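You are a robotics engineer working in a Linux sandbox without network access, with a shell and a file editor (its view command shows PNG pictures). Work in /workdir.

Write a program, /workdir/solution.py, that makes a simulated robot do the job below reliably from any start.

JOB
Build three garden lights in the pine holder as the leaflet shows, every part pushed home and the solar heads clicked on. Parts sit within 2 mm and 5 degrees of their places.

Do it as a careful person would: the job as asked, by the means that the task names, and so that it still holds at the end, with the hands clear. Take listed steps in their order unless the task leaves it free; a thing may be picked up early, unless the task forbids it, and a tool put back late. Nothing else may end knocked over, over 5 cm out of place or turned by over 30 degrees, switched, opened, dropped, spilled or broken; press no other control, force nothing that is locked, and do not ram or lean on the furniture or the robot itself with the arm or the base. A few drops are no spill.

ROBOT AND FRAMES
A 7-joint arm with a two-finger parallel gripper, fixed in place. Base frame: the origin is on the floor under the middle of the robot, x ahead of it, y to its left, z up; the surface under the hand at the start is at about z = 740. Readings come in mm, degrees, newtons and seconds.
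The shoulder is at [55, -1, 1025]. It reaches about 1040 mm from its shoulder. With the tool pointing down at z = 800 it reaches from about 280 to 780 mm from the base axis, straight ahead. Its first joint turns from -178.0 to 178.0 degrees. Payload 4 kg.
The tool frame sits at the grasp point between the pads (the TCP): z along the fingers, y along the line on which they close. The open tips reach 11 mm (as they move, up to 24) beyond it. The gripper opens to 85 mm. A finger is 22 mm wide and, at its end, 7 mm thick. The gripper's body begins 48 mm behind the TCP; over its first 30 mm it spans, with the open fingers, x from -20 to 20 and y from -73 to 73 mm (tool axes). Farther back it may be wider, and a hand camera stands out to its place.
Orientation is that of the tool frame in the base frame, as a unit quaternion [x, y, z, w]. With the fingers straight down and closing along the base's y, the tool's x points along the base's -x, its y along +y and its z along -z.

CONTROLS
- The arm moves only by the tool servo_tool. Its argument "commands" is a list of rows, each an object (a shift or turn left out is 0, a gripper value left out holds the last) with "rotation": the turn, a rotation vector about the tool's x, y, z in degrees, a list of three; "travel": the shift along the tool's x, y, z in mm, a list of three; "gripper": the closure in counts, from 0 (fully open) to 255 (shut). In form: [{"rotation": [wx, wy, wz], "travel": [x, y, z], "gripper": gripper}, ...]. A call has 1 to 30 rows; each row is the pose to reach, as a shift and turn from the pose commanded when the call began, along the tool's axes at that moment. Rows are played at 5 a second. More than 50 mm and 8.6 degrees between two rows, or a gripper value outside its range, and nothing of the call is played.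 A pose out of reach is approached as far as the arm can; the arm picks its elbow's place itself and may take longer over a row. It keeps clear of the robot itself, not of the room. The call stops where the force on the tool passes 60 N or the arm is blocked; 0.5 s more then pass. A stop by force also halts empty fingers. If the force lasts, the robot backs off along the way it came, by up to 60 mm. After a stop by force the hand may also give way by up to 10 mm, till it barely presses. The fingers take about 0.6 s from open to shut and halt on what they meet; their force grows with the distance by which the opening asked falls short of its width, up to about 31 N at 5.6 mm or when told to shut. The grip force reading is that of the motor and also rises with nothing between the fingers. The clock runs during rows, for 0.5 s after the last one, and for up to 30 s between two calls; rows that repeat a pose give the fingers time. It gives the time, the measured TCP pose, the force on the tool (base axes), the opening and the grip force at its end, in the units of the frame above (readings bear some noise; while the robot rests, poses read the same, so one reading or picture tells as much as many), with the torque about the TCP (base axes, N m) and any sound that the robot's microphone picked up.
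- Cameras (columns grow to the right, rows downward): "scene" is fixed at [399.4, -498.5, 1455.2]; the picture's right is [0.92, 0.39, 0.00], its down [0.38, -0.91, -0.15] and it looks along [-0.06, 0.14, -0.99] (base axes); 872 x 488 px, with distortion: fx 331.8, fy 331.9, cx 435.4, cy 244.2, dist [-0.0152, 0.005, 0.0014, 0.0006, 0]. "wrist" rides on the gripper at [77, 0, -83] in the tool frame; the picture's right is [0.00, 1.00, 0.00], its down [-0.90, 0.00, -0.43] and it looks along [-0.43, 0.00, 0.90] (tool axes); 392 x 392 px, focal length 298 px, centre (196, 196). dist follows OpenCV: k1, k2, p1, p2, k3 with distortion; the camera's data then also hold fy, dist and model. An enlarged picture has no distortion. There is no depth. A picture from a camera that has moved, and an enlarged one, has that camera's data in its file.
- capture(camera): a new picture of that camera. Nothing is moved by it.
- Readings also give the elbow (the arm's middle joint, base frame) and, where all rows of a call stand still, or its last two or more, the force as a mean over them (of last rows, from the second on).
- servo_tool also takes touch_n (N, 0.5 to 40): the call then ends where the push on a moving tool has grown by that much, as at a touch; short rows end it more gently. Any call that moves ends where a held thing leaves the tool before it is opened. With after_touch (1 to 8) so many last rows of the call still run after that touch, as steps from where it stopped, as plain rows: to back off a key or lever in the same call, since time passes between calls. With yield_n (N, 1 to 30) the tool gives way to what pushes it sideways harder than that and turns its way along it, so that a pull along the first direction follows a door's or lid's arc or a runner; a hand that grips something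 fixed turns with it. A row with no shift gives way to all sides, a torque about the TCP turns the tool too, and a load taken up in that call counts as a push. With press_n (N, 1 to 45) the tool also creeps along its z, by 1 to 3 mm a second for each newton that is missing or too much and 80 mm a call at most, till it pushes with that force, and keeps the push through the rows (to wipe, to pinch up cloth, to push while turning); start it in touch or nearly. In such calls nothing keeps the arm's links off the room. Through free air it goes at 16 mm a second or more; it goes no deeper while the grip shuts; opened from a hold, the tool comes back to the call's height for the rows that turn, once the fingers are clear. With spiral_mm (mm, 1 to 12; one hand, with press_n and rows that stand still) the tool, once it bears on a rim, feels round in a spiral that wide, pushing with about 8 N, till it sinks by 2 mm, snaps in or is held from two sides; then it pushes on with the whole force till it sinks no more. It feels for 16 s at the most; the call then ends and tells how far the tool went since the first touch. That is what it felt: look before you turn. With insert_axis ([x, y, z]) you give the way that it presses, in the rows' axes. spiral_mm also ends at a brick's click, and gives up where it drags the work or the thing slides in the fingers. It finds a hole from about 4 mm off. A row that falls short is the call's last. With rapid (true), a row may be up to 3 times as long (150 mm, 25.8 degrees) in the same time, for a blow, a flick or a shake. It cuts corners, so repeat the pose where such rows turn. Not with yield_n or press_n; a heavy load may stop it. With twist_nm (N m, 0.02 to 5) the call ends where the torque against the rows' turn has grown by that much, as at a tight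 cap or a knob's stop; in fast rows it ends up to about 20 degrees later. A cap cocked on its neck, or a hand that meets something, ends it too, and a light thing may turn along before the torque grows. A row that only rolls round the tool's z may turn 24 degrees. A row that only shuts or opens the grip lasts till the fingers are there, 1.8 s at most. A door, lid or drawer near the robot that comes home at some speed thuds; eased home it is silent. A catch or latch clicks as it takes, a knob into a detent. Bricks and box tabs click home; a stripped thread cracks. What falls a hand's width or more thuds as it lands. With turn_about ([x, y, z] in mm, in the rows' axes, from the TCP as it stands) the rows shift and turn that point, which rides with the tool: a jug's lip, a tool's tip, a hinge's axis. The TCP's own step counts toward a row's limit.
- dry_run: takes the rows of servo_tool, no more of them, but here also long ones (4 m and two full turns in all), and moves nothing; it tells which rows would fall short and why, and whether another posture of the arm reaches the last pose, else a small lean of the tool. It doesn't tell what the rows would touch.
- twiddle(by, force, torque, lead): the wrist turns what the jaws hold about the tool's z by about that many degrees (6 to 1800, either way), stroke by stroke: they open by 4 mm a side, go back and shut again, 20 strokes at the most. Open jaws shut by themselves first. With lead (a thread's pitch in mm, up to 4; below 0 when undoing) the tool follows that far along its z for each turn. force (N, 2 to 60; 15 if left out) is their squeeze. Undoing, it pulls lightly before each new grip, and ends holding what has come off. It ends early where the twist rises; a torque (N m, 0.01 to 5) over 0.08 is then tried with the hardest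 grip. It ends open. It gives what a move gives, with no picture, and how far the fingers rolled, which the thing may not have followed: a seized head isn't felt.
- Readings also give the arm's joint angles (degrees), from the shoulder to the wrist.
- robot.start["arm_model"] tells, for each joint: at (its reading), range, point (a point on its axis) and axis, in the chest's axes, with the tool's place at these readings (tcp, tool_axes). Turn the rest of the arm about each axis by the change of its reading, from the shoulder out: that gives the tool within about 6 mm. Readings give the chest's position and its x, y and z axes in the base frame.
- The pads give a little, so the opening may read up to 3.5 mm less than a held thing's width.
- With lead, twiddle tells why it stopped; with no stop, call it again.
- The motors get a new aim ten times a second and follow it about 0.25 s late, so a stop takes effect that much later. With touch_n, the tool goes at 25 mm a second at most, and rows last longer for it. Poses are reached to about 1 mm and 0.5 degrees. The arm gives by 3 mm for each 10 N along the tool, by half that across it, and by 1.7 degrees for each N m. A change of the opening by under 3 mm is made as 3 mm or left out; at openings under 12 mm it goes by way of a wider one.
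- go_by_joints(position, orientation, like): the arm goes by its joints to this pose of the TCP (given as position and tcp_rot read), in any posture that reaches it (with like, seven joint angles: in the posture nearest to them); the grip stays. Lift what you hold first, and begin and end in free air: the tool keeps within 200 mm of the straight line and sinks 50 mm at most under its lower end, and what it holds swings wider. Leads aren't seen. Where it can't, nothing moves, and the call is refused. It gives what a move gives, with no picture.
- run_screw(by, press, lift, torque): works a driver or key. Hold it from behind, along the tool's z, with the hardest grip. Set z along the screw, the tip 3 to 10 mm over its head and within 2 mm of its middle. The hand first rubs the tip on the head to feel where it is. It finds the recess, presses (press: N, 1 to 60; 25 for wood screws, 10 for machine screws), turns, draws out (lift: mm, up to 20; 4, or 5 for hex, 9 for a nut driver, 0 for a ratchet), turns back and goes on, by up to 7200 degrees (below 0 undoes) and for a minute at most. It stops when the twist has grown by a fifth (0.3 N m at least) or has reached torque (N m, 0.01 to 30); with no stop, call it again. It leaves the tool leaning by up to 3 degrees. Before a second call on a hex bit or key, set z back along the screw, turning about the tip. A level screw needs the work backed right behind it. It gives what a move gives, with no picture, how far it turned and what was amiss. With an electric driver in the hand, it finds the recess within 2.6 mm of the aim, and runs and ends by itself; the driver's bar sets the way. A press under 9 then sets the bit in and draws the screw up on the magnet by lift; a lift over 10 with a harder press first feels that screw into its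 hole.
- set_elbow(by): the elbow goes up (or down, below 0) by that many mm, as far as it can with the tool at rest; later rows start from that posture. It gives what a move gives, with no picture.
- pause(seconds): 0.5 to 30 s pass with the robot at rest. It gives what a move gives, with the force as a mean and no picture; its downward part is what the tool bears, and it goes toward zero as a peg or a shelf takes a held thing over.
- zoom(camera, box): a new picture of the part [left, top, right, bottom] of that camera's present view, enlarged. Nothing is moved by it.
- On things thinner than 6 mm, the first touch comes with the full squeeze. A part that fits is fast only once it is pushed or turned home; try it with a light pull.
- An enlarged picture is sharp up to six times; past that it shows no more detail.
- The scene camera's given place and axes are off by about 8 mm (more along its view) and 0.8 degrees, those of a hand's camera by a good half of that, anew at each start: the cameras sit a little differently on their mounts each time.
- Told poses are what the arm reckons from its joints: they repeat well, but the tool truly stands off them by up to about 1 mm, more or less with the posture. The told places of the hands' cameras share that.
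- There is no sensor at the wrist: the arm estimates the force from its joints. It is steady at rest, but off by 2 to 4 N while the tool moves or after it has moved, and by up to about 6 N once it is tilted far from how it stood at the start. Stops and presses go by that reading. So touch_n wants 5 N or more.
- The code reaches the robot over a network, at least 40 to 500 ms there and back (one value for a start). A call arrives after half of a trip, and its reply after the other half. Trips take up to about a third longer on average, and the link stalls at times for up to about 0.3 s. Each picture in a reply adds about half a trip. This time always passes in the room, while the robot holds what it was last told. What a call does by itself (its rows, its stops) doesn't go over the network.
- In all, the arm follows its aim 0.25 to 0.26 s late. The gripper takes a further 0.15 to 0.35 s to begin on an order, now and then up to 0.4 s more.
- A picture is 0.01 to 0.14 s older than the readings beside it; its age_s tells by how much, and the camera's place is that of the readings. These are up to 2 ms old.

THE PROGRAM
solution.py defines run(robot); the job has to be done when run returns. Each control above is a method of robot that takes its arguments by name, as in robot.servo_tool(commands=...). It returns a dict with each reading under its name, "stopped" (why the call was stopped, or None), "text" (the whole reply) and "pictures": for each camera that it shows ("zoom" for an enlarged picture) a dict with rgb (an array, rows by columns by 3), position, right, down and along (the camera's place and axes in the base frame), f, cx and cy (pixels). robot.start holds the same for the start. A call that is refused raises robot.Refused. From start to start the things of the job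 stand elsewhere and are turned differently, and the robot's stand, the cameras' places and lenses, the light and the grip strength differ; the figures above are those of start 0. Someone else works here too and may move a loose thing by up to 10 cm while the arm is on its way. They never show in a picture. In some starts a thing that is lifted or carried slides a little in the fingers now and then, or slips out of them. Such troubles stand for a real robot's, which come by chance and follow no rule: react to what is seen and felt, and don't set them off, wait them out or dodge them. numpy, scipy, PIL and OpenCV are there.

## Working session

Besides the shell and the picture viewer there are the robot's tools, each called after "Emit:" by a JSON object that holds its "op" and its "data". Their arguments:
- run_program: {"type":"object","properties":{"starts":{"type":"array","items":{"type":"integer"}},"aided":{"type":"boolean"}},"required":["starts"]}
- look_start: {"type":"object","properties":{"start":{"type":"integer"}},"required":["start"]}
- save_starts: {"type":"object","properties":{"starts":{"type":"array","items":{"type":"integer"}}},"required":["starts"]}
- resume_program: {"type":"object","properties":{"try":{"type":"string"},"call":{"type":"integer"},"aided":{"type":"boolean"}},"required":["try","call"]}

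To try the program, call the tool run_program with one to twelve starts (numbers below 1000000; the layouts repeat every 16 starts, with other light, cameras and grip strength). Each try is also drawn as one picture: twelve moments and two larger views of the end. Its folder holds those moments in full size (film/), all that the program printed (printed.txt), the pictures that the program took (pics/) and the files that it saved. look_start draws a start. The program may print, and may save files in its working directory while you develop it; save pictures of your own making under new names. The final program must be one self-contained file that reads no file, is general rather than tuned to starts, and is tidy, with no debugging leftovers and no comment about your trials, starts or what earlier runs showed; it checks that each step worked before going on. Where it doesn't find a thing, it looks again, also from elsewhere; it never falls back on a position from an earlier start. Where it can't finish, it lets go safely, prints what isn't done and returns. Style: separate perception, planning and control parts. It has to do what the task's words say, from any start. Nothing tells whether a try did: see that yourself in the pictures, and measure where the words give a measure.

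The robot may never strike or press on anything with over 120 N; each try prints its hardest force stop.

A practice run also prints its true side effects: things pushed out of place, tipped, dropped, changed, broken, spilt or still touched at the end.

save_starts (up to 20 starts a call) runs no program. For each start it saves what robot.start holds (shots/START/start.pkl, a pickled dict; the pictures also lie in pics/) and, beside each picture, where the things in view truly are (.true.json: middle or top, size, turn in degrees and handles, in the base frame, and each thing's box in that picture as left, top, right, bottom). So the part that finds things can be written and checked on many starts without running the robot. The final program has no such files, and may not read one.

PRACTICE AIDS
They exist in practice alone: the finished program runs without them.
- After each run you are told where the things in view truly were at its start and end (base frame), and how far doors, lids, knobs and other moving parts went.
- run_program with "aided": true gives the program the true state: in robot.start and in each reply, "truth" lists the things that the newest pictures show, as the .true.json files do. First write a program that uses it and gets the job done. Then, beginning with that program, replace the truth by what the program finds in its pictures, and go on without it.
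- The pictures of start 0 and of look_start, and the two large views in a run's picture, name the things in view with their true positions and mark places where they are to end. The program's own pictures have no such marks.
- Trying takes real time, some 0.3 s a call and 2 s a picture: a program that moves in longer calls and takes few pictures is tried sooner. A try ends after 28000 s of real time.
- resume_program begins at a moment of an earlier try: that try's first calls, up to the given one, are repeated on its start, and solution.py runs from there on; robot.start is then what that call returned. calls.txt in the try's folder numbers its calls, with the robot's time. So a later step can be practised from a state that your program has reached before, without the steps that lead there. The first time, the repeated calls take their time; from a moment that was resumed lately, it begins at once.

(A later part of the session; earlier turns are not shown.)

```bash
cd /workdir; wc -l dev/src/*.py; ls dev dev/src; cat solution.py
```

```text
  295 dev/src/a_geometry.py
  728 dev/src/b_perception.py
  385 dev/src/c_planning.py
  128 dev/src/d_control.py
  349 dev/src/e_job.py
 1885 total
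dev:
__pycache__
build.sh
cal0.npy
cal0.py
core.py
dbg.py
ed.py
ev.py
ex.py
geo.py
gj.py
hy.py
ins.py
keep
kin.py
lg.sh
ln.sh
mont.py
ps.py
ps2.py
ps2.sh
rec.py
rp.py
shp.py
sl.sh
sm.sh
src
sv.py
t1.py
t2.py
t3.py
te.py
viz.py
wrap.py
wrap_drop.py

dev/src:
a_geometry.py
b_perception.py
c_planning.py
d_control.py
e_job.py
import sys; sys.path.insert(0,'/workdir/dev')
import dbg
def run(robot): dbg.go(robot)
```

```bash
cd /workdir; ls dev/src; cat dev/src/a*.py dev/src/b*.py
```

```text
a_geometry.py
b_perception.py
c_planning.py
d_control.py
e_job.py
"""Build three solar garden lights in the pine holder, step by step as the leaflet shows.

Lengths are in mm, angles in degrees and forces in newtons. Places are in the base frame
unless a name or a docstring says otherwise.
"""
from collections import Counter
from copy import copy
from dataclasses import dataclass, replace
from functools import lru_cache
from itertools import combinations, product
from math import acos, atan2, cos, degrees, hypot, radians, sin, sqrt

import cv2
import numpy as np
from numpy.linalg import norm
from scipy import ndimage
from scipy.optimize import least_squares
from scipy.spatial.transform import Rotation

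# ======================================================================================
# Geometry: frames, the parts and the hand
# ======================================================================================

X, Y, UP = np.eye(3)
LEVEL = X + Y
TABLE_Z = 740.0
HOLDER_SIZE = (290.0, 60.0, 75.0)
BRACKETS_SIZE = (340.0, 30.0, 25.0)
HOLDER_TOP = TABLE_Z + HOLDER_SIZE[2]
HOLE_PITCH = 110.0
BOARD_HEIGHT = 12.0
DISH_BLOCK_HEIGHT = 22.0
CRADLE_HEIGHT = 33.0
LEAFLET_WIDTH, LEAFLET_HEIGHT, LEAFLET_LEAN = 420.0, 297.0, 27.0
FULL_OPENING = 85.3
PAD_HALF_WIDTH = 11.0


def unit(vector):
    return vector / np.maximum(norm(vector, axis=-1, keepdims=True), 1e-12)


def wrap(angle, period=360.0):
    return (angle + period / 2) % period - period / 2


def heading(angle):
    return np.array([cos(radians(angle)), sin(radians(angle)), 0.0])


def bearing(vector):
    return degrees(atan2(vector[1], vector[0]))


def angle_between(a, b):
    return degrees(atan2(norm(np.cross(a, b)), a @ b))


def rot_z(angle):
    c, s = cos(radians(angle)), sin(radians(angle))
    return np.array([[c, -s, 0.0], [s, c, 0.0], [0.0, 0.0, 1.0]])


def rot_y(angle):
    c, s = cos(radians(angle)), sin(radians(angle))
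    return np.array([[c, 0.0, s], [0.0, 1.0, 0.0], [-s, 0.0, c]])


def rotation(vector):
    return cv2.Rodrigues(np.radians(np.asarray(vector, float)))[0]


def rotation_vector(matrix):
    return Rotation.from_matrix(matrix).as_rotvec(degrees=True)


def frame_along(axis):
    """An orthonormal frame whose z is the axis and whose y is level."""
    y = np.cross(UP, axis)
    y = unit(y) if norm(y) > 1e-6 else Y
    return np.column_stack([np.cross(y, axis), y, axis])


def tool_axes(yaw, lean=0.0):
    """Fingers down with the camera's side towards yaw, then leant that way by lean."""
    return rot_z(yaw) @ np.diag([1.0, -1.0, -1.0]) @ rot_y(lean)


@dataclass(frozen=True, eq=False)
class Pose:
    p: np.ndarray
    R: np.ndarray

    def moved(self, shift):
        return Pose(self.p + shift, self.R)

    def apply(self, points):
        return points @ self.R.T + self.p

    def inverse(self):
        return Pose(-self.p @ self.R, self.R.T)

    def step_to(self, other):
        """The shift and the turn to another pose, along this pose's axes."""
        return (other.p - self.p) @ self.R, rotation_vector(self.R.T @ other.R)

    def towards(self, other, share):
        shift, turn = self.step_to(other)
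        return Pose(self.apply(share * shift), self.R @ rotation(share * turn))

    def is_near(self, other, distance, angle):
        shift, turn = self.step_to(other)
        return norm(shift) <= distance and norm(turn) <= angle


ORIGIN = Pose(np.zeros(3), np.eye(3))


def subdivide(poses, distance, angle):
    """The path through the poses in steps no longer than given, without its first pose."""
    path = []
    for a, b in zip(poses, poses[1:]):
        shift, turn = a.step_to(b)
        count = int(max(norm(shift) / distance, norm(turn) / angle)) + 1
        path += [a.towards(b, (i + 1) / count) for i in range(count)]
    return path


@dataclass(frozen=True, eq=False)
class Shape:
    """A round part. Heights run up from its foot as it stands in the finished light.

    An edge's contrast is 1 if it is brighter outside, -1 if inside and 0 if either may be.
    """
    name: str
    profile: tuple          # (radius, height, contrast or None for an edge too faint to use)
    rims: tuple = ()        # (radius, height, contrast) of circles on the end faces
    clear: bool = False
    finned: float = -np.inf     # up to this height it is a cross of flat fins
    slack: float = 0.4      # how far its true outline may lie off that of the profile
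    dark: tuple = (0, 1)    # the least and the most of it that looks dark
    rests: tuple = ()       # the tilts at which it rests on a level surface
    grip_height: float = 0.0
    shoulder: tuple = ()    # (opening, height) at which the fingertips can push it down
    seat: float = 0.0       # height of the foot over the holder's top, when home
    overlap: float = 0.0    # travel from meeting the part beneath to home
    caught: float = 0.0     # the stretch of that travel in which it can no longer miss
    tight: float = 0.0      # the last stretch, which needs a push

    @property
    def length(self):
        return self.profile[-1][1]

    @property
    def radius(self):
        return max(point[0] for point in self.profile)

    @property
    def width(self):
        return 2 * self.radius

    @property
    def free_opening(self):
        """The opening at which the fingers pass the part."""
        return self.width + 17


def dome(radius, height, sign):
    """The profile of a dark half ball, upwards; it bulges up if sign is 1, down if -1."""
    angles = sorted(sign * radians(angle) for angle in (0, 20, 40, 60, 80, 89))
    return tuple((radius * cos(a), height + radius * sin(a), 1) for a in angles)


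HOLE = Shape("hole", ((8.3, -1, None), (8.3, 0, None)), rims=((8.3, 0, 1),), slack=0.8)
SPIKE = Shape(
    "ground spike",
    ((0.5, 0, 1), (8, 32, 0), (8, 68, 0), (11.4, 68, 0), (11.4, 73, 0), (9, 73, 0))
    + dome(9, 86, 1),
    finned=68, slack=0.8, dark=(0.5, 1), rests=(84.5, 101),
    grip_height=70, shoulder=(0, 95), seat=-68, overlap=68, caught=30)
STEM = Shape(
    "steel stem", ((10, 0, None), (10.4, 0.4, 0), (10.4, 99.4, 0), (10, 100, None)),
    rims=((9.45, 0, 1), (9.45, 100, 1)), rests=(0, 90),
    grip_height=84, shoulder=(14, 100), seat=5, overlap=22, caught=17, tight=10)
REFLECTOR = Shape(
    "reflector base",
    dome(9, 9, -1) + ((9, 22, 1), (11, 22, 1), (23.9, 31.8, 1), (23.9, 43, 1), (19.6, 43, 1),
                      (19.6, 52.8, 1), (15, 52.8, 0), (1.2, 74, 0)),
    rims=((15, 52.8, 0),), dark=(0.2, 1), rests=(0, 59.5, 90, 114),
    grip_height=37.5, shoulder=(41, 43), seat=83, overlap=22, caught=17, tight=10)
LENS = Shape(
    "ribbed lens", ((22.8, 0, 0), (22.8, 10, 0), (26, 38, 0), (26, 43.7, 0), (25, 45, None)),
    rims=((23.15, 45, 0), (26, 43.7, 0)), clear=True, dark=(0, 0.2), rests=(0, 84.5, 180),
    grip_height=39, shoulder=(42, 45), seat=126, overlap=31, caught=7.5, tight=5)
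HEAD = Shape(
    "solar head", ((29.1, 0, 0), (29.15, 17.3, 0), (27.6, 20, 0)), rims=((24.6, 20, 1),),
    rests=(0, 90, 180), grip_height=11, shoulder=(20, 20), seat=165, overlap=6, caught=3.2, tight=1.2)
STEPS = (SPIKE, STEM, REFLECTOR, LENS, HEAD)


@dataclass(frozen=True, eq=False)
class Part:
    shape: Shape
    foot: np.ndarray
    axis: np.ndarray

    def at(self, height):
        return self.foot + height * self.axis

    @property
    def middle(self):
        return self.at(self.shape.length / 2)

    @property
    def top(self):
        return self.at(self.shape.length)

    @property
    def waist(self):
        """The point of the axis at which it is gripped."""
        return self.at(self.shape.grip_height)

    @property
    def tilt(self):
        return angle_between(self.axis, UP)

    @property
    def lowest(self):
        return min(self.at(h)[2] - r * hypot(*self.axis[:2]) for r, h, _ in self.shape.profile)

    def moved(self, shift):
        return replace(self, foot=self.foot + shift)

    def turned(self, vector):
        """The part after a turn about its waist."""
        return self.moved(-self.waist).carried_by(Pose(self.waist, rotation(vector)))

    def carried_by(self, pose):
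        return Part(self.shape, pose.apply(self.foot), pose.R @ self.axis)

    def rings(self, count=12):
        """Points round each circle of the profile, as an array [circle, point, xyz]."""
        spokes = np.array([heading(360 * i / count) for i in range(count)])
        spokes = spokes @ frame_along(self.axis).T
        return np.array([self.at(h) + r * spokes for r, h, _ in self.shape.profile])


def resting(shape, tilt, yaw, level):
    """A part at rest on a level, with its middle over the origin."""
    axis = rot_z(yaw) @ rot_y(tilt) @ UP
    part = Part(shape, -axis * shape.length / 2, axis)
    return part.moved((level - part.lowest) * UP)


@dataclass(frozen=True, eq=False)
class Box:
    pose: Pose
    half: np.ndarray

    def corners(self):
        return self.pose.apply(np.array(list(product((-1, 1), repeat=3))) * self.half)

    @property
    def top(self):
        return self.pose.p[2] + self.half[2]

    def margin(self, point):
        """How far inside the sides of a standing box a point lies."""
        return (self.half - np.abs((point - self.pose.p) @ self.pose.R))[:2].min()


CAMERA = Pose(np.array([76.9, 0.0, -83.0]), rot_y(-25.48) @ rot_z(90))     # in the tool frame


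def tip_reach(opening):
    """How far the fingertips stand beyond the TCP at an opening."""
    return min(24.0, sqrt(57.15 ** 2 - (opening / 2 - 5) ** 2) - 32.3)


@lru_cache(maxsize=None)
def hand_spheres(opening):
    """Rows of x, y, z, radius in the tool frame that cover the hand up to the wrist."""
    gap, tip = opening / 2, tip_reach(opening)
    side = [(x, gap + share * thickness, tip - back, 0)
            for back, thickness in ((0, 7), (13, 9), (26, 12), (38, 15))
            for x in (-PAD_HALF_WIDTH, 0, PAD_HALF_WIDTH) for share in (0, 1)]
    for x in (-7, 7):
        side += [(x, gap + 17, tip - 50, 13), (x, gap / 2 + 38, tip / 2 - 52, 13),
                 (x, 54 + gap / 7, -62, 14), (x, 28, -60, 14)]
    side += [(0, 22, -88, 30), (52, 6, -108, 14), (70, 10, -98, 16), (86, 10, -90, 16),
             (-44, 8, -90, 15), (-44, 8, -108, 15), (54, 12, -160, 20), (54, 32, -160, 20)]
    middle = [(0, 0, -72, 24)] + [(0, 0, -z, 40) for z in range(100, 200, 25)]
    middle += [(0, 0, -z, 48) for z in range(205, 320, 35)]
    return np.array(side + [(x, -y, z, r) for x, y, z, r in side] + middle, float)


# ======================================================================================
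# Perception: pictures, outlines, calibration and finding things
# ======================================================================================

CAMERA_AXES = ("right", "down", "along")


class View:
    """A picture with its camera. mount is the camera's shift and turn off its told place."""

    def __init__(self, picture, mount=np.zeros(6)):
        self.picture = picture
        self.rgb = picture["rgb"]
        axes = np.column_stack([picture[name] for name in CAMERA_AXES])
        left, _, right = np.linalg.svd(axes)
        told = Pose(np.array(picture["position"], float), left @ right)
        self.pose = Pose(told.apply(mount[:3]), told.R @ rotation(mount[3:]))
        self.focal = picture["f"]
        self.centre = np.array([picture["cx"], picture["cy"]]) - 0.5
        self.size = np.array(self.rgb.shape[1::-1])

    def project(self, points):
        local = (points - self.pose.p) @ self.pose.R
        return local[..., :2] / np.maximum(local[..., 2:], 5.0) * self.focal + self.centre

    def scale(self, points):
        """Pixels per millimetre at the points."""
        return self.focal / np.maximum((points - self.pose.p) @ self.pose.R[:, 2], 5.0)

    def on_level(self, pixels, z):
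        rays = (pixels - self.centre) / self.focal @ self.pose.R[:, :2].T + self.pose.R[:, 2]
        return self.pose.p + rays * (z - self.pose.p[2]) / np.minimum(rays[..., 2:], -0.02)

    def shows(self, pixels, margin=0.0):
        return np.all((pixels >= margin) & (pixels <= self.size - 1 - margin), axis=-1)

    def lookup(self, image, pixels):
        index = np.clip(np.rint(pixels).astype(int), 0, self.size - 1)
        return image[index[..., 1], index[..., 0]]

    def cover(self, lumps, grow=0):
        """The pixels that the convex hulls of some point sets cover."""
        mask = np.zeros(self.rgb.shape[:2], np.uint8)
        for points in lumps:
            hull = cv2.convexHull(np.rint(self.project(points)).astype(np.int32))
            cv2.fillConvexPoly(mask, hull, 1)
        return grown(mask, grow)


def disc(radius):
    return cv2.getStructuringElement(cv2.MORPH_ELLIPSE, (2 * int(radius) + 1,) * 2)


def grown(mask, radius):
    return cv2.dilate(mask.astype(np.uint8), disc(radius)) > 0


def shrunk(mask, radius):
    return ~grown(~mask, radius)


def pixels_of(mask):
    return np.argwhere(mask)[:, ::-1].astype(float)


def blobs(mask, least):
    """The pixels of each connected patch that has at least so many."""
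    count, labels, stats, _ = cv2.connectedComponentsWithStats(mask.astype(np.uint8))
    return [pixels_of(labels == i) for i in range(1, count) if stats[i, cv2.CC_STAT_AREA] >= least]


def part_lumps(part):
    rings = part.rings(20)
    return list(np.concatenate([rings[:-1], rings[1:]], axis=1))


def finger_lumps(pose, opening):
    gap, tip = opening / 2, tip_reach(opening)
    sections = ((12, gap, gap + 8, tip), (13, gap, gap + 20, tip - 38),
                (20, gap, gap + 32, tip - 42), (20, 12, 72, -55))
    lumps = []
    for side in (-1, 1):
        rings = [[(sx * x, side * y, z) for sx in (-1, 1) for y in (inner, outer)]
                 for x, inner, outer, z in sections]
        lumps += [pose.apply(np.array(a + b)) for a, b in zip(rings, rings[1:])]
    return lumps


# ---- Fitting a part's outline to a picture --------------------------------------------

@dataclass(frozen=True, eq=False)
class Outline:
    points: np.ndarray      # on the part's visible edges
    normals: np.ndarray     # outwards, square to the edge and to the line of sight
    contrast: np.ndarray

    def select(self, keep):
        return Outline(self.points[keep], self.normals[keep], self.contrast[keep])

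    def in_picture(self, view):
        pixels = view.project(self.points)
        along = np.cross(self.normals, unit(self.points - view.pose.p))
        along = unit(view.project(self.points + 0.1 * along) - pixels)
        across = view.project(self.points + 0.1 * self.normals) - pixels
        return pixels, unit(across - along * np.sum(across * along, axis=1, keepdims=True))


def edge_samples(shape, eye_radius, eye_height, spacing=2.5):
    """Rows of radius, height, angle, radial and upward run (0 on circles), contrast, is-rim."""
    corners = np.array([(0, shape.profile[0][1])] + [point[:2] for point in shape.profile]
                       + [(0, shape.length)], float)
    runs = np.diff(corners, axis=0)
    sideways = runs[:, 1] * eye_radius
< truncated lines 415-725 >
...           wood += shown & view.lookup(colours.wood & colours.within, pixels)
            table += shown & view.lookup(colours.table, pixels)
        self.wood, self.table = wood > 0.5 * seen, table > 0

    def trays(self):
        """The low wooden things, the parts board and the dish block, as boxes."""
        boxes = []
        for cells in blobs(grown(shrunk(grown(self.wood, 1), 3), 2), 250):
            places = (cells * self.CELL - self.EXTENT).astype(np.float32)
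            middle, size, yaw = cv2.minAreaRect(places)
            height = BOARD_HEIGHT if min(size) > 100 else DISH_BLOCK_HEIGHT
            boxes.append(standing_box(middle, yaw, (*np.add(size, self.CELL), height)))
        return boxes

    def inner_places(self):
        """Places on the table that lie well away from its edges."""
        inner = shrunk(ndimage.binary_fill_holes(grown(self.table, 3)), 110 / self.CELL)
        return self.grid[::6, ::6][inner[::6, ::6]] * LEVEL


# ---- Calibrating the hand camera ------------------------------------------------------

def pad_outline(eye):
    """The edges of the open fingertips that stand out against the background (tool frame)."""
    gap, tip = FULL_OPENING / 2, tip_reach(FULL_OPENING)
    edges = (((10, gap + 1, tip - 2.3), (10, gap + 6, tip - 2.3)), ((5, gap, tip), (-5, gap, tip)),
             ((-PAD_HALF_WIDTH, gap, tip - 7), (-PAD_HALF_WIDTH, gap, tip - 27)))
    points, normals = [], []
    for side, (first, last) in product((-1, 1), edges):
        line = np.linspace(first, last, 8) * (1, side, 1)
        normal = unit(np.cross(line[-1] - line[0], line[0] - eye))
        outwards = np.sign(normal @ (line[0] - (0, side * (gap + 4), tip - 15)))
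        points += list(line)
        normals += [outwards * normal] * len(line)
    return Outline(np.array(points), np.array(normals), np.zeros(len(points)))


def calibrate(pictures, holes):
    """The camera's mount and the holes, from pictures of the holder with the fingers open.

    The holes, seen from many sides, give the camera's turn; the fingertips, which are the
    same in every picture, give its place.
    """
    sightings = []
    for picture in pictures:
        view = View(picture)
        for place in holes_in(view):
            gaps = norm(holes - place, axis=1)
            if gaps.min() < 25:
                sightings.append((picture, gaps.argmin(), view.project(place)))
    if len(sightings) < 10:
        return None

    def row(values):
        return values[6:9] + np.outer([-1, 0, 1], HOLE_PITCH * heading(values[9]))

    def misses(values, pad_pixels=None):
        gaps = [(View(picture, values[:6]).project(row(values)[index]) - pixel) / 0.4
                for picture, index, pixel in sightings]
        gaps += [values[:3] / 5, values[3:6] / 0.5, [(values[8] - HOLDER_TOP) / 1.0]]
        if pad_pixels is not None:
            shifts = View(steady, values[:6]).project(pads.points) - pad_pixels
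            gaps.append(np.sum(shifts * across, axis=1) * sureness / 0.6)
        return np.concatenate(gaps)

    values = np.array([0.0] * 6 + [*holes.mean(axis=0), bearing(holes[2] - holes[0])])
    values = least_squares(misses, values, loss="soft_l1").x
    steady = dict(pictures[0], position=CAMERA.p, **dict(zip(CAMERA_AXES, CAMERA.R.T)),
                  rgb=np.median([picture["rgb"] for picture in pictures], axis=0))
    for window in (3.0, 1.5, 0.8):
        view = View(steady, values[:6])
        pads = pad_outline(view.pose.p)
        offsets, sureness = Matcher(view, np.zeros(3)).offsets(pads, window)
        across = pads.in_picture(view)[1]
        found = view.project(pads.points + offsets[:, None] * pads.normals)
        values = least_squares(misses, values, loss="soft_l1", args=(found,)).x
    return values[:6], row(values)


# ---- The bench as it is known, and looking at it --------------------------------------

class Light:
    """A hole of the holder with the parts that have been fitted there."""

    def __init__(self, hole, parts=()):
        self.hole, self.parts = hole, list(parts)

    @property
    def needs(self):
        return STEPS[len(self.parts)] if len(self.parts) < len(STEPS) else None

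    def seat(self):
        """The next part as it will sit when it is home."""
        x, y, _ = self.parts[-1].waist if self.parts else self.hole
        return Part(self.needs, np.array([x, y, self.hole[2] + self.needs.seat]), UP)


class Bench:
    """The holder with its lights, the furniture and the loose parts."""

    def __init__(self, holes):
        self.lights = [Light(hole) for hole in holes]
        self.yaw = bearing(holes[2] - holes[0])
        self.holder = standing_box(holes[1], self.yaw, HOLDER_SIZE)
        self.brackets = standing_box(holes[1], self.yaw, BRACKETS_SIZE)
        self.leaflet, self.trays, self.loose = [], [], []
        self.places = np.zeros((0, 3))

    @property
    def furniture(self):
        return [self.holder, self.brackets] + self.leaflet

    @property
    def fitted(self):
        return [part for light in self.lights for part in light.parts]

    @property
    def parts(self):
        return self.loose + self.fitted

    def ahead(self, shape):
        """The bench as it will be when the turn of a shape has come."""
        bench = copy(self)
        bench.lights = [Light(light.hole, light.parts) for light in self.lights]
        for light in bench.lights:
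            while len(light.parts) < STEPS.index(shape):
                light.parts.append(light.seat())
        return bench

    def distance_to_lights(self, place):
        return min(norm((place - light.hole)[:2]) for light in self.lights)

    def hidden_in(self, view):
        """The pixels that show the fingers, the furniture or the lights."""
        lumps = [box.corners() for box in self.furniture] + view.picture["fingers"]
        lumps += [lump for part in self.fitted for lump in part_lumps(part)]
        return view.cover(lumps, 3)

    def map_out(self, views, shoulder):
        self.leaflet = find_leaflet(views, shoulder) or self.leaflet
        table = TableMap(views, [self.hidden_in(view) for view in views])
        self.trays, self.places = table.trays(), table.inner_places()

    def note(self, part):
        """Enter a loose part in place of whatever was thought to be there."""
        self.loose = [other for other in self.loose if norm(other.middle - part.middle) > 20]
        self.loose.append(part)

    def forget(self, part):
        self.loose = [other for other in self.loose if other is not part]

    def unexplained(self, view):
        """The pixels of a wide view that may show parts which are not known yet."""
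        colours = Colours(view)
        trays = view.cover([tray.corners() for tray in self.trays])
        known = view.cover([lump for part in self.loose for lump in part_lumps(part)], 4)
        known |= grown(self.hidden_in(view), 2)
        known |= grown(trays, 5) & ~shrunk(trays, 5) & (colours.light > 0.45)
        return (colours.other | colours.glassy) & shrunk(colours.within, 3) & ~known

    def lacking(self, parts):
        """The shapes of which there are too few among some parts for all the lights."""
        shapes = [part.shape for part in parts]
        return [shape for shape in STEPS if shapes.count(shape) < len(self.lights)]

    def ways_to_rest(self, place, shapes, toppled):
        """Shape, tilt and level of parts as they are laid out, or also as they lie if toppled."""
        trays = [tray for tray in self.trays if tray.margin(place) > -60]
        levels = [tray.top for tray in trays]
        if all(tray.margin(place) < 35 for tray in trays):
            levels.append(TABLE_Z)
        ways = [(shape, tilt, level) for shape, level in product(shapes, levels)
                for tilt in shape.rests if toppled or tilt == 0]
        if SPIKE in shapes and TABLE_Z + BOARD_HEIGHT in levels:
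            ways.append((SPIKE, 90, TABLE_Z + CRADLE_HEIGHT - SPIKE.radius))
        return ways

    def has_room_for(self, part, level):
        """Whether a part can be resting on that level where it is."""
        tops = [tray.top for tray in self.trays if tray.margin(part.middle) > 0]
        beneath = max(tops, default=TABLE_Z)
        return ((level > TABLE_Z) == (beneath > TABLE_Z)
                and all(norm(part.middle - other.middle) > 20 for other in self.loose))


AT_REST = (5, 5, 0.3, 0.3, 0.3, 6)


def identify(bench, view, place, shapes, toppled):
    """The best match for a loose part of one of the shapes at about a place in a close view."""
    matcher = Matcher(view, place, bench.hidden_in(view))
    best = Match(None, 0.0)
    for shape, tilt, level in bench.ways_to_rest(place, shapes, toppled):
        yaws = np.arange(0, 360, 5 if shape.length > 90 else 10) if tilt % 180 else [0]
        guesses = [resting(shape, tilt, yaw, level) for yaw in yaws]
        height = (guesses[0].middle[2] + guesses[0].waist[2]) / 2
        shift = view.on_level(view.project(place), height) * LEVEL
        match = matcher.fit([guess.moved(shift) for guess in guesses], (33, 33, 0), AT_REST)
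        if (match.quality > best.quality and bench.has_room_for(match.part, level)
                and matcher.shade_suits(match.part)):
            best = match
    return best


class Eyes:
    """The hand camera. It looks from wherever the arm stands."""
    SURE, LIKELY = 0.58, 0.48

    def __init__(self, robot, arm):
        self.robot, self.arm = robot, arm
        self.lens = robot.start["pictures"]["wrist"]
        self.mount = np.zeros(6)

    def _view(self, picture, in_tool=False):
        """The view of a picture, placed by the tool's reading or in the tool's own frame."""
        tool = Pose(self.arm.pose.p, View(picture).pose.R @ CAMERA.R.T)
        return View(self._mounted(picture, ORIGIN if in_tool else tool), self.mount)

    def _mounted(self, picture, tool):
        return dict(picture, position=tool.apply(CAMERA.p),
                    fingers=finger_lumps(tool, self.arm.opening),
                    **dict(zip(CAMERA_AXES, (tool.R @ CAMERA.R).T)))

    def wide(self):
        self.arm.settle()
        return self._view(self.robot.capture(camera="wrist")["pictures"]["wrist"])

    def close_up(self, place, reach, in_tool=False):
        """An enlarged view that reaches so far round a place."""
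        self.arm.settle()
        view = View(self._mounted(self.lens, ORIGIN if in_tool else self.arm.pose), self.mount)
        side = int(np.clip(2 * reach * view.scale(place), view.size[0] / 6, view.size.min()))
        left, top = np.clip(view.project(place) - side / 2, 0, view.size - side).astype(int)
        box = [int(left), int(top), int(left + side), int(top + side)]
        return self._view(self.robot.zoom(camera="wrist", box=box)["pictures"]["zoom"], in_tool)

    def scan(self, bench, view):
        """Enter the new parts in the present wide view. Gives the doubtful close views and places."""
        left, doubtful = bench.unexplained(view), []
        scale = float(view.scale(view.on_level(view.centre, TABLE_Z + 30)))
        window = disc(min(32 * scale, 60)).astype(np.float32)
        for _ in range(16):
            area = cv2.filter2D(left.astype(np.float32), -1, window,
                                borderType=cv2.BORDER_CONSTANT) / scale ** 2
            _, most, _, pixel = cv2.minMaxLoc(cv2.GaussianBlur(area, (0, 0), 6 * scale))
            if most < 200:
                break
            place = view.on_level(np.array(pixel), TABLE_Z + 30)
            close = self.close_up(place, 85)
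            match = identify(bench, close, place, bench.lacking(bench.fitted), toppled=False)
            if match.quality > self.SURE:
                bench.note(match.part)
                left &= ~view.cover(part_lumps(match.part), 4)
            else:
                doubtful.append((close, place))
                left &= cv2.circle(np.ones(left.shape, np.uint8), pixel, int(30 * scale), 0, -1) > 0
        return doubtful

    def puzzle_out(self, bench, doubtful):
        """Enter the missing parts that doubtful views show, however they lie; the surest first."""
        matches = [identify(bench, view, place, bench.lacking(bench.parts), toppled=True)
                   for view, place in doubtful
                   if all(norm((place - part.middle)[:2]) > 25 for part in bench.loose)]
        for match in sorted(matches, key=lambda match: -match.quality):
            if (match.quality > self.LIKELY and match.part.shape in bench.lacking(bench.parts)
                    and all(norm(match.part.middle - part.middle) > 35 for part in bench.loose)):
                bench.note(match.part)

    def locate(self, part):
        """A loose part again, if it is still close to its place; else None."""
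        view = self.close_up(part.middle, max(part.shape.length / 2, part.shape.radius) + 25)
        matcher = Matcher(view, part.middle, view.cover(view.picture["fingers"], 3))
        turns = (-6, -3, 0, 3, 6) if 5 < part.tilt < 175 else (0,)
        match = matcher.fit([part.turned(turn * UP) for turn in turns], (4, 4, 0), AT_REST)
        return match.part if match.quality > 0.4 else None

    def find_near(self, bench, part):
        """A part of the same shape near the place of one that has been lost, or None."""
        match = identify(bench, self.close_up(part.middle, 85), part.middle, [part.shape], True)
        return match.part if match.quality > self.LIKELY else None

    def in_hand(self, held):
        """The held part as it now sits in the fingers or None, and the view (tool frame)."""
        view = self.close_up(held.at(0.6 * held.shape.length), 55, in_tool=True)
        matcher = Matcher(view, held.waist, view.cover(view.picture["fingers"], 3))
        found = matcher.fit([held.turned(turn * Y) for turn in range(-32, 33, 4)], (13, 0, 18),
                            (3, 0.3, 3, 0.3, 5, 0.3)).part
        sight = unit(found.waist - view.pose.p)
        depth = (held.waist - found.waist) @ sight
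        match = matcher.likeliest(held, [held] + [found.moved(share * depth * sight)
                                                  for share in (0, 0.25, 0.5, 0.75, 1)])
        return match.part if match.quality > 0.35 else None, view

    def on_light(self, light):
        """The part that a light needs next, if it is on it, home or not; else None."""
        seat = light.seat()
        shape = seat.shape
        view = self.close_up(seat.at(shape.grip_height + 5), 55)
        matcher = Matcher(view, seat.waist, view.cover(view.picture["fingers"], 3),
                          above=seat.foot[2] + shape.overlap * (shape in (SPIKE, REFLECTOR)))
        sway = 0.5 + 0.008 * (seat.waist[2] - light.hole[2])
        guesses = [seat.moved(lift * UP) for lift in np.arange(0, shape.overlap + 2, 2.0)]
        match = matcher.fit(guesses, (5.5, 5.5, 0), (sway, sway, 3, 0.3, 0.3, 0.3))
        return match.part if match.quality > 0.45 else None
```

```bash
cd /workdir; sed -n 110,435p dev/src/b_perception.py
```

```text
    """Rows of radius, height, angle, radial and upward run (0 on circles), contrast, is-rim."""
    corners = np.array([(0, shape.profile[0][1])] + [point[:2] for point in shape.profile]
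                       + [(0, shape.length)], float)
    runs = np.diff(corners, axis=0)
    sideways = runs[:, 1] * eye_radius
    ahead = -runs[:, 1] * corners[:-1, 0] - runs[:, 0] * (eye_height - corners[:-1, 1])

    def circle(radius):
        return np.linspace(0, 2 * np.pi, max(40, int(2 * np.pi * radius / spacing)), False)

    rows = []
    for i, (radius, height, contrast) in enumerate(shape.profile):
        if contrast is None:
            continue
        fin = height < shape.finned
        if runs[i, 0] * runs[i + 1, 1] > runs[i, 1] * runs[i + 1, 0] and not fin:
            angles = circle(radius)
            facing = np.outer(np.cos(angles), sideways[i:i + 2]) + ahead[i:i + 2]
            rows += [(radius, height, a, 0, 0, contrast, 0) for a in angles[facing.prod(1) < 0]]
        if abs(ahead[i + 1]) < abs(sideways[i + 1]) or fin:
            angle = acos(0.0 if fin else -ahead[i + 1] / sideways[i + 1])
            spoke = np.array([cos(angle), sin(angle), 0.0])
            sight = unit(radius * spoke + (-eye_radius, 0, height - eye_height))
            run = runs[i + 1, 0] * spoke + runs[i + 1, 1] * UP
            count = int(sqrt(max(run @ run - (run @ sight) ** 2, 0.0)) / spacing) + 1
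            rows += [(*(corners[i + 1] + (k + 0.5) / count * runs[i + 1]), side * angle,
                      *runs[i + 1], contrast, 0) for k in range(count) for side in (-1, 1)]
    for radius, height, contrast in shape.rims:
        rows += [(radius, height, a, 0, 0, contrast, 1) for a in circle(radius)]
    return np.array(rows, float)


def outline(part, eye):
    """The silhouette of a part and the rims that are seen from the eye."""
    shape, offset = part.shape, eye - part.foot
    eye_height = offset @ part.axis
    across = unit(np.cross(part.axis, offset + 1e-3 * X))
    frame = np.column_stack([np.cross(across, part.axis), across, part.axis])
    eye = offset @ frame
    radius, height, angle, run, rise, contrast, is_rim = edge_samples(shape, eye[0], eye_height).T
    spokes = np.column_stack([np.cos(angle), np.sin(angle), np.zeros_like(angle)])
    points = spokes * radius[:, None] + np.outer(height, UP)
    tangents = np.where(rise[:, None] > 0, spokes * run[:, None] + np.outer(rise, UP),
                        np.cross(UP, spokes))
    sight = unit(points - eye)
    normals = unit(np.cross(tangents, sight))
    normals *= np.where(np.sum(normals * spokes, axis=1) < 0, -1, 1)[:, None]

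    depths = np.arange(-60.5, 61, 1.5)
    probes = points[:, None] + depths[:, None] * sight[:, None]
    radii, heights = np.array([point[:2] for point in shape.profile], float).T
    girth = np.minimum(*(np.interp(probes[..., 2] + slack, heights, radii, 0, 0)
                         for slack in (-0.2, 0.2)))
    inside = (norm(probes[..., :2], axis=2) < girth - 0.3) & (probes[..., 2] > shape.finned)
    hidden = inside[:, depths < 0].any(axis=1) & (not shape.clear)
    seen = np.where(is_rim > 0, ~hidden, ~inside.any(axis=1))
    return Outline(points @ frame.T + part.foot, normals @ frame.T, contrast).select(seen)


def edge_strength(slopes, contrast):
    """How well colour slopes [..., rgb] across an edge suit its expected contrast."""
    return np.where(contrast == 0, np.sqrt(np.mean(slopes ** 2, axis=-1)),
                    contrast * slopes.mean(axis=-1))


@dataclass(frozen=True, eq=False)
class Match:
    part: Part
    quality: float          # how well its outline lies on edges of the picture, 0 to 1
    points: int = 0         # how many points of the outline this rests on


class Matcher:
    """Fits outlines to one picture. Hidden pixels and points under a height are left out.

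    A reach is how far to search along x, y and z. A freedom is how far a part is likely to
    be shifted along and turned about them.
    """
    FAINT = 0.12            # the weakest slope that counts, in root grey levels per mm
    LEAST_POINTS = 16
    COARSE, FINE = 2.5, 0.8

    def __init__(self, view, near, hidden=None, above=-np.inf):
        self.view, self.hidden, self.above = view, hidden, above
        self.scale = float(view.scale(near))
        rgb = view.rgb.astype(np.float32)
        self.colours = cv2.GaussianBlur(rgb, (0, 0), max(0.7, 0.2 * self.scale))
        self.slopes = {}
        for step in (self.COARSE, self.FINE):
            tones = cv2.GaussianBlur(np.sqrt(rgb + 4), (0, 0), max(0.8, 0.5 * step * self.scale))
            self.slopes[step] = np.stack(np.gradient(tones * self.scale, axis=(1, 0)), axis=2)

    def visible(self, part):
        """The edges in view and the number of points that they are to be judged by."""
        edges = outline(part, self.view.pose.p)
        edges = edges.select(edges.points[:, 2] > self.above)
        pixels = self.view.project(edges.points)
        keep = self.view.shows(pixels, 3)
        if self.hidden is not None:
            keep &= ~self.view.lookup(self.hidden, pixels)
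        return edges.select(keep), max(keep.sum(), 0.6 * len(keep), self.LEAST_POINTS)

    def search(self, part, reach, step):
        """The best match on a grid of shifts."""
        edges, count = self.visible(part)
        if len(edges.points) < self.LEAST_POINTS:
            return Match(part, 0.0)
        share = len(edges.points) / count
        edges = edges.select(slice(None, None, 3 if step == self.COARSE else 1))
        counts = (np.array(reach) / step).astype(int)
        shifts = step * (np.indices(2 * counts + 1).reshape(3, -1).T - counts)
        pixels = self.view.project(edges.points + shifts[:, None])
        slopes = self.view.lookup(self.slopes[step], pixels)
        u, v = edges.in_picture(self.view)[1].astype(np.float32).T[..., None]
        square = edge_strength(slopes[:, :, 0] * u + slopes[:, :, 1] * v, edges.contrast)
        askew = np.abs(slopes[:, :, 1] * u - slopes[:, :, 0] * v).mean(axis=-1)
        votes = np.maximum(square - 1.5 * askew, 0) / (np.abs(square) + self.FAINT / 2)
        scores = share * np.mean(votes * self.view.shows(pixels), axis=1)
        return Match(part.moved(shifts[scores.argmax()]), float(scores.max()), count)

    def offsets(self, edges, window):
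        """How far outside each outline point its edge lies in the picture, and how sure it is."""
        pixels, across = edges.in_picture(self.view)
        reach = max(2.5, window * self.scale)
        steps = np.arange(-int(2 * reach) - 2, int(2 * reach) + 3) / 2
        grid = (pixels[:, None] + steps[:, None] * across[:, None]).astype(np.float32)
        colours = cv2.remap(self.colours, grid, None, cv2.INTER_CUBIC,
                            borderMode=cv2.BORDER_REPLICATE)
        level = 2 * np.sqrt(colours.mean(axis=(1, 2), keepdims=True) + 4)
        slopes = (colours[:, 2:] - colours[:, :-2]) * self.scale / level
        strength = edge_strength(slopes, edges.contrast[:, None])
        before, middle, after = strength[:, :-2], strength[:, 1:-1], strength[:, 2:]
        peaks = np.where((middle >= before) & (middle > after), np.maximum(middle, 0), 0)
        steps = steps[2:-2]
        best = np.arange(len(pixels)), (np.sqrt(peaks) * np.exp(-(steps / reach) ** 2)).argmax(1)
        bend = np.minimum(before[best] - 2 * middle[best] + after[best], -1e-9)
        found = steps[best[1]] + np.clip(0.25 * (before[best] - after[best]) / bend, -0.5, 0.5)
        per_mm = np.sum((self.view.project(edges.points + edges.normals) - pixels) * across, 1)
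        return found / per_mm, np.clip(peaks[best] / self.FAINT - 0.5, 0, 1)

    def refine(self, part, freedom):
        """Draw the outline onto the edges next to it."""
        stiffness, total = (0.6 / np.array(freedom)) ** 2, np.zeros(6)
        for window in (2.0, 1.5, 1.0, 1.0, 0.7, 0.7):
            edges, _ = self.visible(part)
            if len(edges.points) < self.LEAST_POINTS:
                return Match(part, 0.0)
            offsets, sureness = self.offsets(edges, window)
            levers = np.radians(np.cross(edges.points - part.waist, edges.normals))
            effect = np.hstack([edges.normals, levers])
            step, spread = np.zeros(6), max(0.3 * window, part.shape.slack)
            for _ in range(3):
                weights = sureness / (1 + ((offsets - effect @ step) / spread) ** 2)
                step = np.linalg.solve((effect.T * weights) @ effect + np.diag(stiffness),
                                       (effect.T * weights) @ offsets - stiffness * total)
            total += step
            part = part.turned(step[3:]).moved(step[:3])
        return self.search(part, (0, 0, 0), self.FINE)

    def fit(self, guesses, reach, freedom):
        """Search from every guess, first coarsely and then finely, and refine the best."""
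        def best(matches, count):
            return sorted(matches, key=lambda match: -match.quality * sqrt(match.points))[:count]

        if max(reach) > 6:
            guesses = [match.part for match in
                       best((self.search(guess, reach, self.COARSE) for guess in guesses), 3)]
            reach = np.minimum(reach, 3.5)
        close = best((self.search(guess, reach, self.FINE) for guess in guesses), 2)
        return best((self.refine(match.part, freedom) for match in close), 1)[0]

    def likeliest(self, known, guesses):
        """The best of some fits of a known part, with any move of it counted against them."""
        def score(match):
            shift = norm(match.part.waist - known.waist)
            return match.quality - 0.035 * sqrt(shift + angle_between(match.part.axis, known.axis))

        return max((self.refine(guess, (0.5, 0.3, 0.5, 0.3, 1, 0.3)) for guess in guesses), key=score)

    def shade_suits(self, part):
        """Whether the part looks as dark as it should, or lets the background through."""
        light = self.colours.mean(axis=2)
        free = np.ones(light.shape, bool) if self.hidden is None else ~self.hidden
        inside = self.view.cover(part_lumps(part)) & free
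        if not inside.any():
            return False
        shade = light[inside] / np.percentile(light[free], 70)
        share = np.mean((shade < 0.55) | (shade > 1.35) & part.shape.clear)
        return part.shape.dark[0] <= share <= part.shape.dark[1]


def stripe_direction(view, head):
    """The direction of the stripes on a solar head's panel."""
    tones = cv2.GaussianBlur(np.sqrt(view.rgb.mean(axis=2, dtype=np.float32)), (0, 0),
                             0.25 * float(view.scale(head.top)))
    grid = np.stack(np.meshgrid(np.arange(-14, 15), np.arange(-17, 17, 0.4), 0), axis=-1)[:, :, 0]
    frame = frame_along(head.axis)

    def sharpness(angle):
        pixels = view.project(head.top + grid @ (frame @ rot_z(angle)).T).astype(np.float32)
        ridges = np.diff(cv2.remap(tones, pixels, None, cv2.INTER_LINEAR), 2, axis=0)
        return np.sum(np.tanh(ridges / 0.2).mean(axis=1) ** 2)

    angles = np.arange(0, 180, 0.5)
    scores = ndimage.gaussian_filter1d([sharpness(angle) for angle in angles], 1.5, mode="wrap")
    return frame @ heading(angles[scores.argmax()])


# ---- Colours and furniture ------------------------------------------------------------

class Colours:
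    """Sorts the pixels of a wide picture into blue table, wood and other things on the table."""

    def __init__(self, view):
        rgb = cv2.GaussianBlur(view.rgb.astype(np.float32), (0, 0), 1.0) + 6
        blueness, light = np.log(rgb[..., 2] / rgb[..., 0]), rgb.mean(axis=2)
        lit = light > 0.6 * np.median(light)
        bluish = lit & (blueness >= np.percentile(blueness[lit], 88))
        for _ in range(3):
            tint = blueness - np.median(blueness[bluish])
            bluish = lit & (np.abs(tint) < 0.1)
        self.light = light / np.median(light[bluish])
        self.table = (np.abs(tint) < 0.11) & (self.light > 0.4)
        self.wood = (tint < -0.58) & (self.light > 0.33)
        hull = np.zeros(light.shape, np.uint8)
        patches = blobs(shrunk(self.table, 2), 0.004 * light.size)
        if patches:
            cv2.fillConvexPoly(hull, cv2.convexHull(np.vstack(patches).astype(np.int32)), 1)
        self.within = hull > 0
        self.other = self.within & ~self.table & ~self.wood
        self.glassy = self.table & (light > 1.02 * ndimage.median_filter(light, 9))


def table_bearings(view, shoulder):
    """The bearings from the shoulder between which the blue table lies, or None."""
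    patches = blobs(shrunk(Colours(view).table, 2), 1500)
    if not patches:
        return None
    points = view.on_level(np.vstack(patches), TABLE_Z) - shoulder
    points = points[norm(points[:, :2], axis=1) < 900]
    if len(points) < 500:
        return None
    return np.percentile(np.degrees(np.arctan2(points[:, 1], points[:, 0])), [0.5, 99.5])


def holes_in(view):
    """The places of dark round holes in wood, taken to be at the holder's height."""
    colours = Colours(view)
    around = cv2.morphologyEx(colours.light, cv2.MORPH_CLOSE, disc(16))
    in_wood = cv2.blur(colours.wood.astype(np.float32), (35, 35)) > 0.3
    holes = []
    for pixels in blobs((colours.light < 0.55 * around) & in_wood, 25):
        place = view.on_level(pixels.mean(axis=0), HOLDER_TOP)
        if 80 < len(pixels) / view.scale(place) ** 2 < 400:
            match = Matcher(view, place).refine(Part(HOLE, place, UP), (10, 10) + (0.01,) * 4)
            if match.quality > 0.7:
                holes.append(match.part.foot)
    return holes


def find_holder(views):
    """The three holes of the holder, evenly spaced on a line, or None."""
    places = [hole for view in views for hole in holes_in(view)]
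    rows = [(abs(norm(a - b) - 2 * HOLE_PITCH) + norm((a + b) / 2 - middle), (a, middle, b))
            for a, b in combinations(places, 2) for middle in places]
    error, row = min(rows, key=lambda entry: entry[0], default=(np.inf, None))
    return np.array(row) if error < 10 else None


def standing_box(middle, yaw, size):
    return Box(Pose(np.array([*middle[:2], TABLE_Z + size[2] / 2]), rot_z(yaw)), np.array(size) / 2)


def find_leaflet(views, shoulder):
    """The standing leaflet as boxes for its sheet and its prop, found by its foot line."""
    border = []
    for view in views:
        colours = Colours(view)
        paper = shrunk(grown(colours.other & (colours.light > 0.8), 2), 2)
        paper &= grown(shrunk(paper, 9), 20)
        border.append(view.on_level(pixels_of(paper & grown(colours.table, 2)), TABLE_Z))
    points = np.vstack(border) - shoulder
    if len(points) < 200:
        return []
    lines = []
    for yaw in bearing(np.median(points, axis=0)) + np.arange(-60, 60, 0.5):
        votes, bins = np.histogram(points @ heading(yaw), np.arange(400, 1200, 4.0))
        votes = votes[1:] + votes[:-1]
        lines.append((votes.max(), yaw, bins[votes.argmax() + 1]))
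    votes, yaw, distance = max(lines)
    if votes < 200:
        return []
    back, along = heading(yaw), heading(yaw + 90)
    places = np.sort(points[np.abs(points @ back - distance) < 6] @ along)
    first = np.argmax(np.searchsorted(places, places + LEAFLET_WIDTH) - np.arange(len(places)))
    foot = shoulder + distance * back + (places[first] + LEAFLET_WIDTH / 2) * along
    foot[2] = TABLE_Z
    slope = rot_z(yaw) @ rot_y(LEAFLET_LEAN)
    half = np.array([4, LEAFLET_WIDTH / 2 + 8, LEAFLET_HEIGHT / 2 + 4])
    return [Box(Pose(foot + slope[:, 2] * LEAFLET_HEIGHT / 2, slope), half),
            standing_box(foot + 135 * back, yaw, (130, LEAFLET_WIDTH + 16, 120))]


class TableMap:
    """The table from above, put together from wide views with their hidden pixels."""
    CELL, EXTENT = 4.0, 1100

    def __init__(self, views, hidden):
        steps = np.arange(-self.EXTENT, self.EXTENT, self.CELL)
        self.grid = np.stack(np.meshgrid(steps, steps, [TABLE_Z + 16]), axis=-1)[:, :, 0]
        seen, wood, table = np.zeros((3,) + self.grid.shape[:2])
        for view, mask in zip(views, hidden):
            colours, pixels = Colours(view), view.project(self.grid)
            shown = view.shows(pixels) & ~view.lookup(mask, pixels)
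            seen += shown
            wood += shown & view.lookup(colours.wood & colours.within, pixels)
            table += shown & view.lookup(colours.table, pixels)
        self.wood, self.table = wood > 0.5 * seen, table > 0

    def trays(self):
        """The low wooden things, the parts board and the dish block, as boxes."""
        boxes = []
        for cells in blobs(grown(shrunk(grown(self.wood, 1), 3), 2), 250):
            places = (cells * self.CELL - self.EXTENT).astype(np.float32)
            middle, size, yaw = cv2.minAreaRect(places)
            height = BOARD_HEIGHT if min(size) > 100 else DISH_BLOCK_HEIGHT
```

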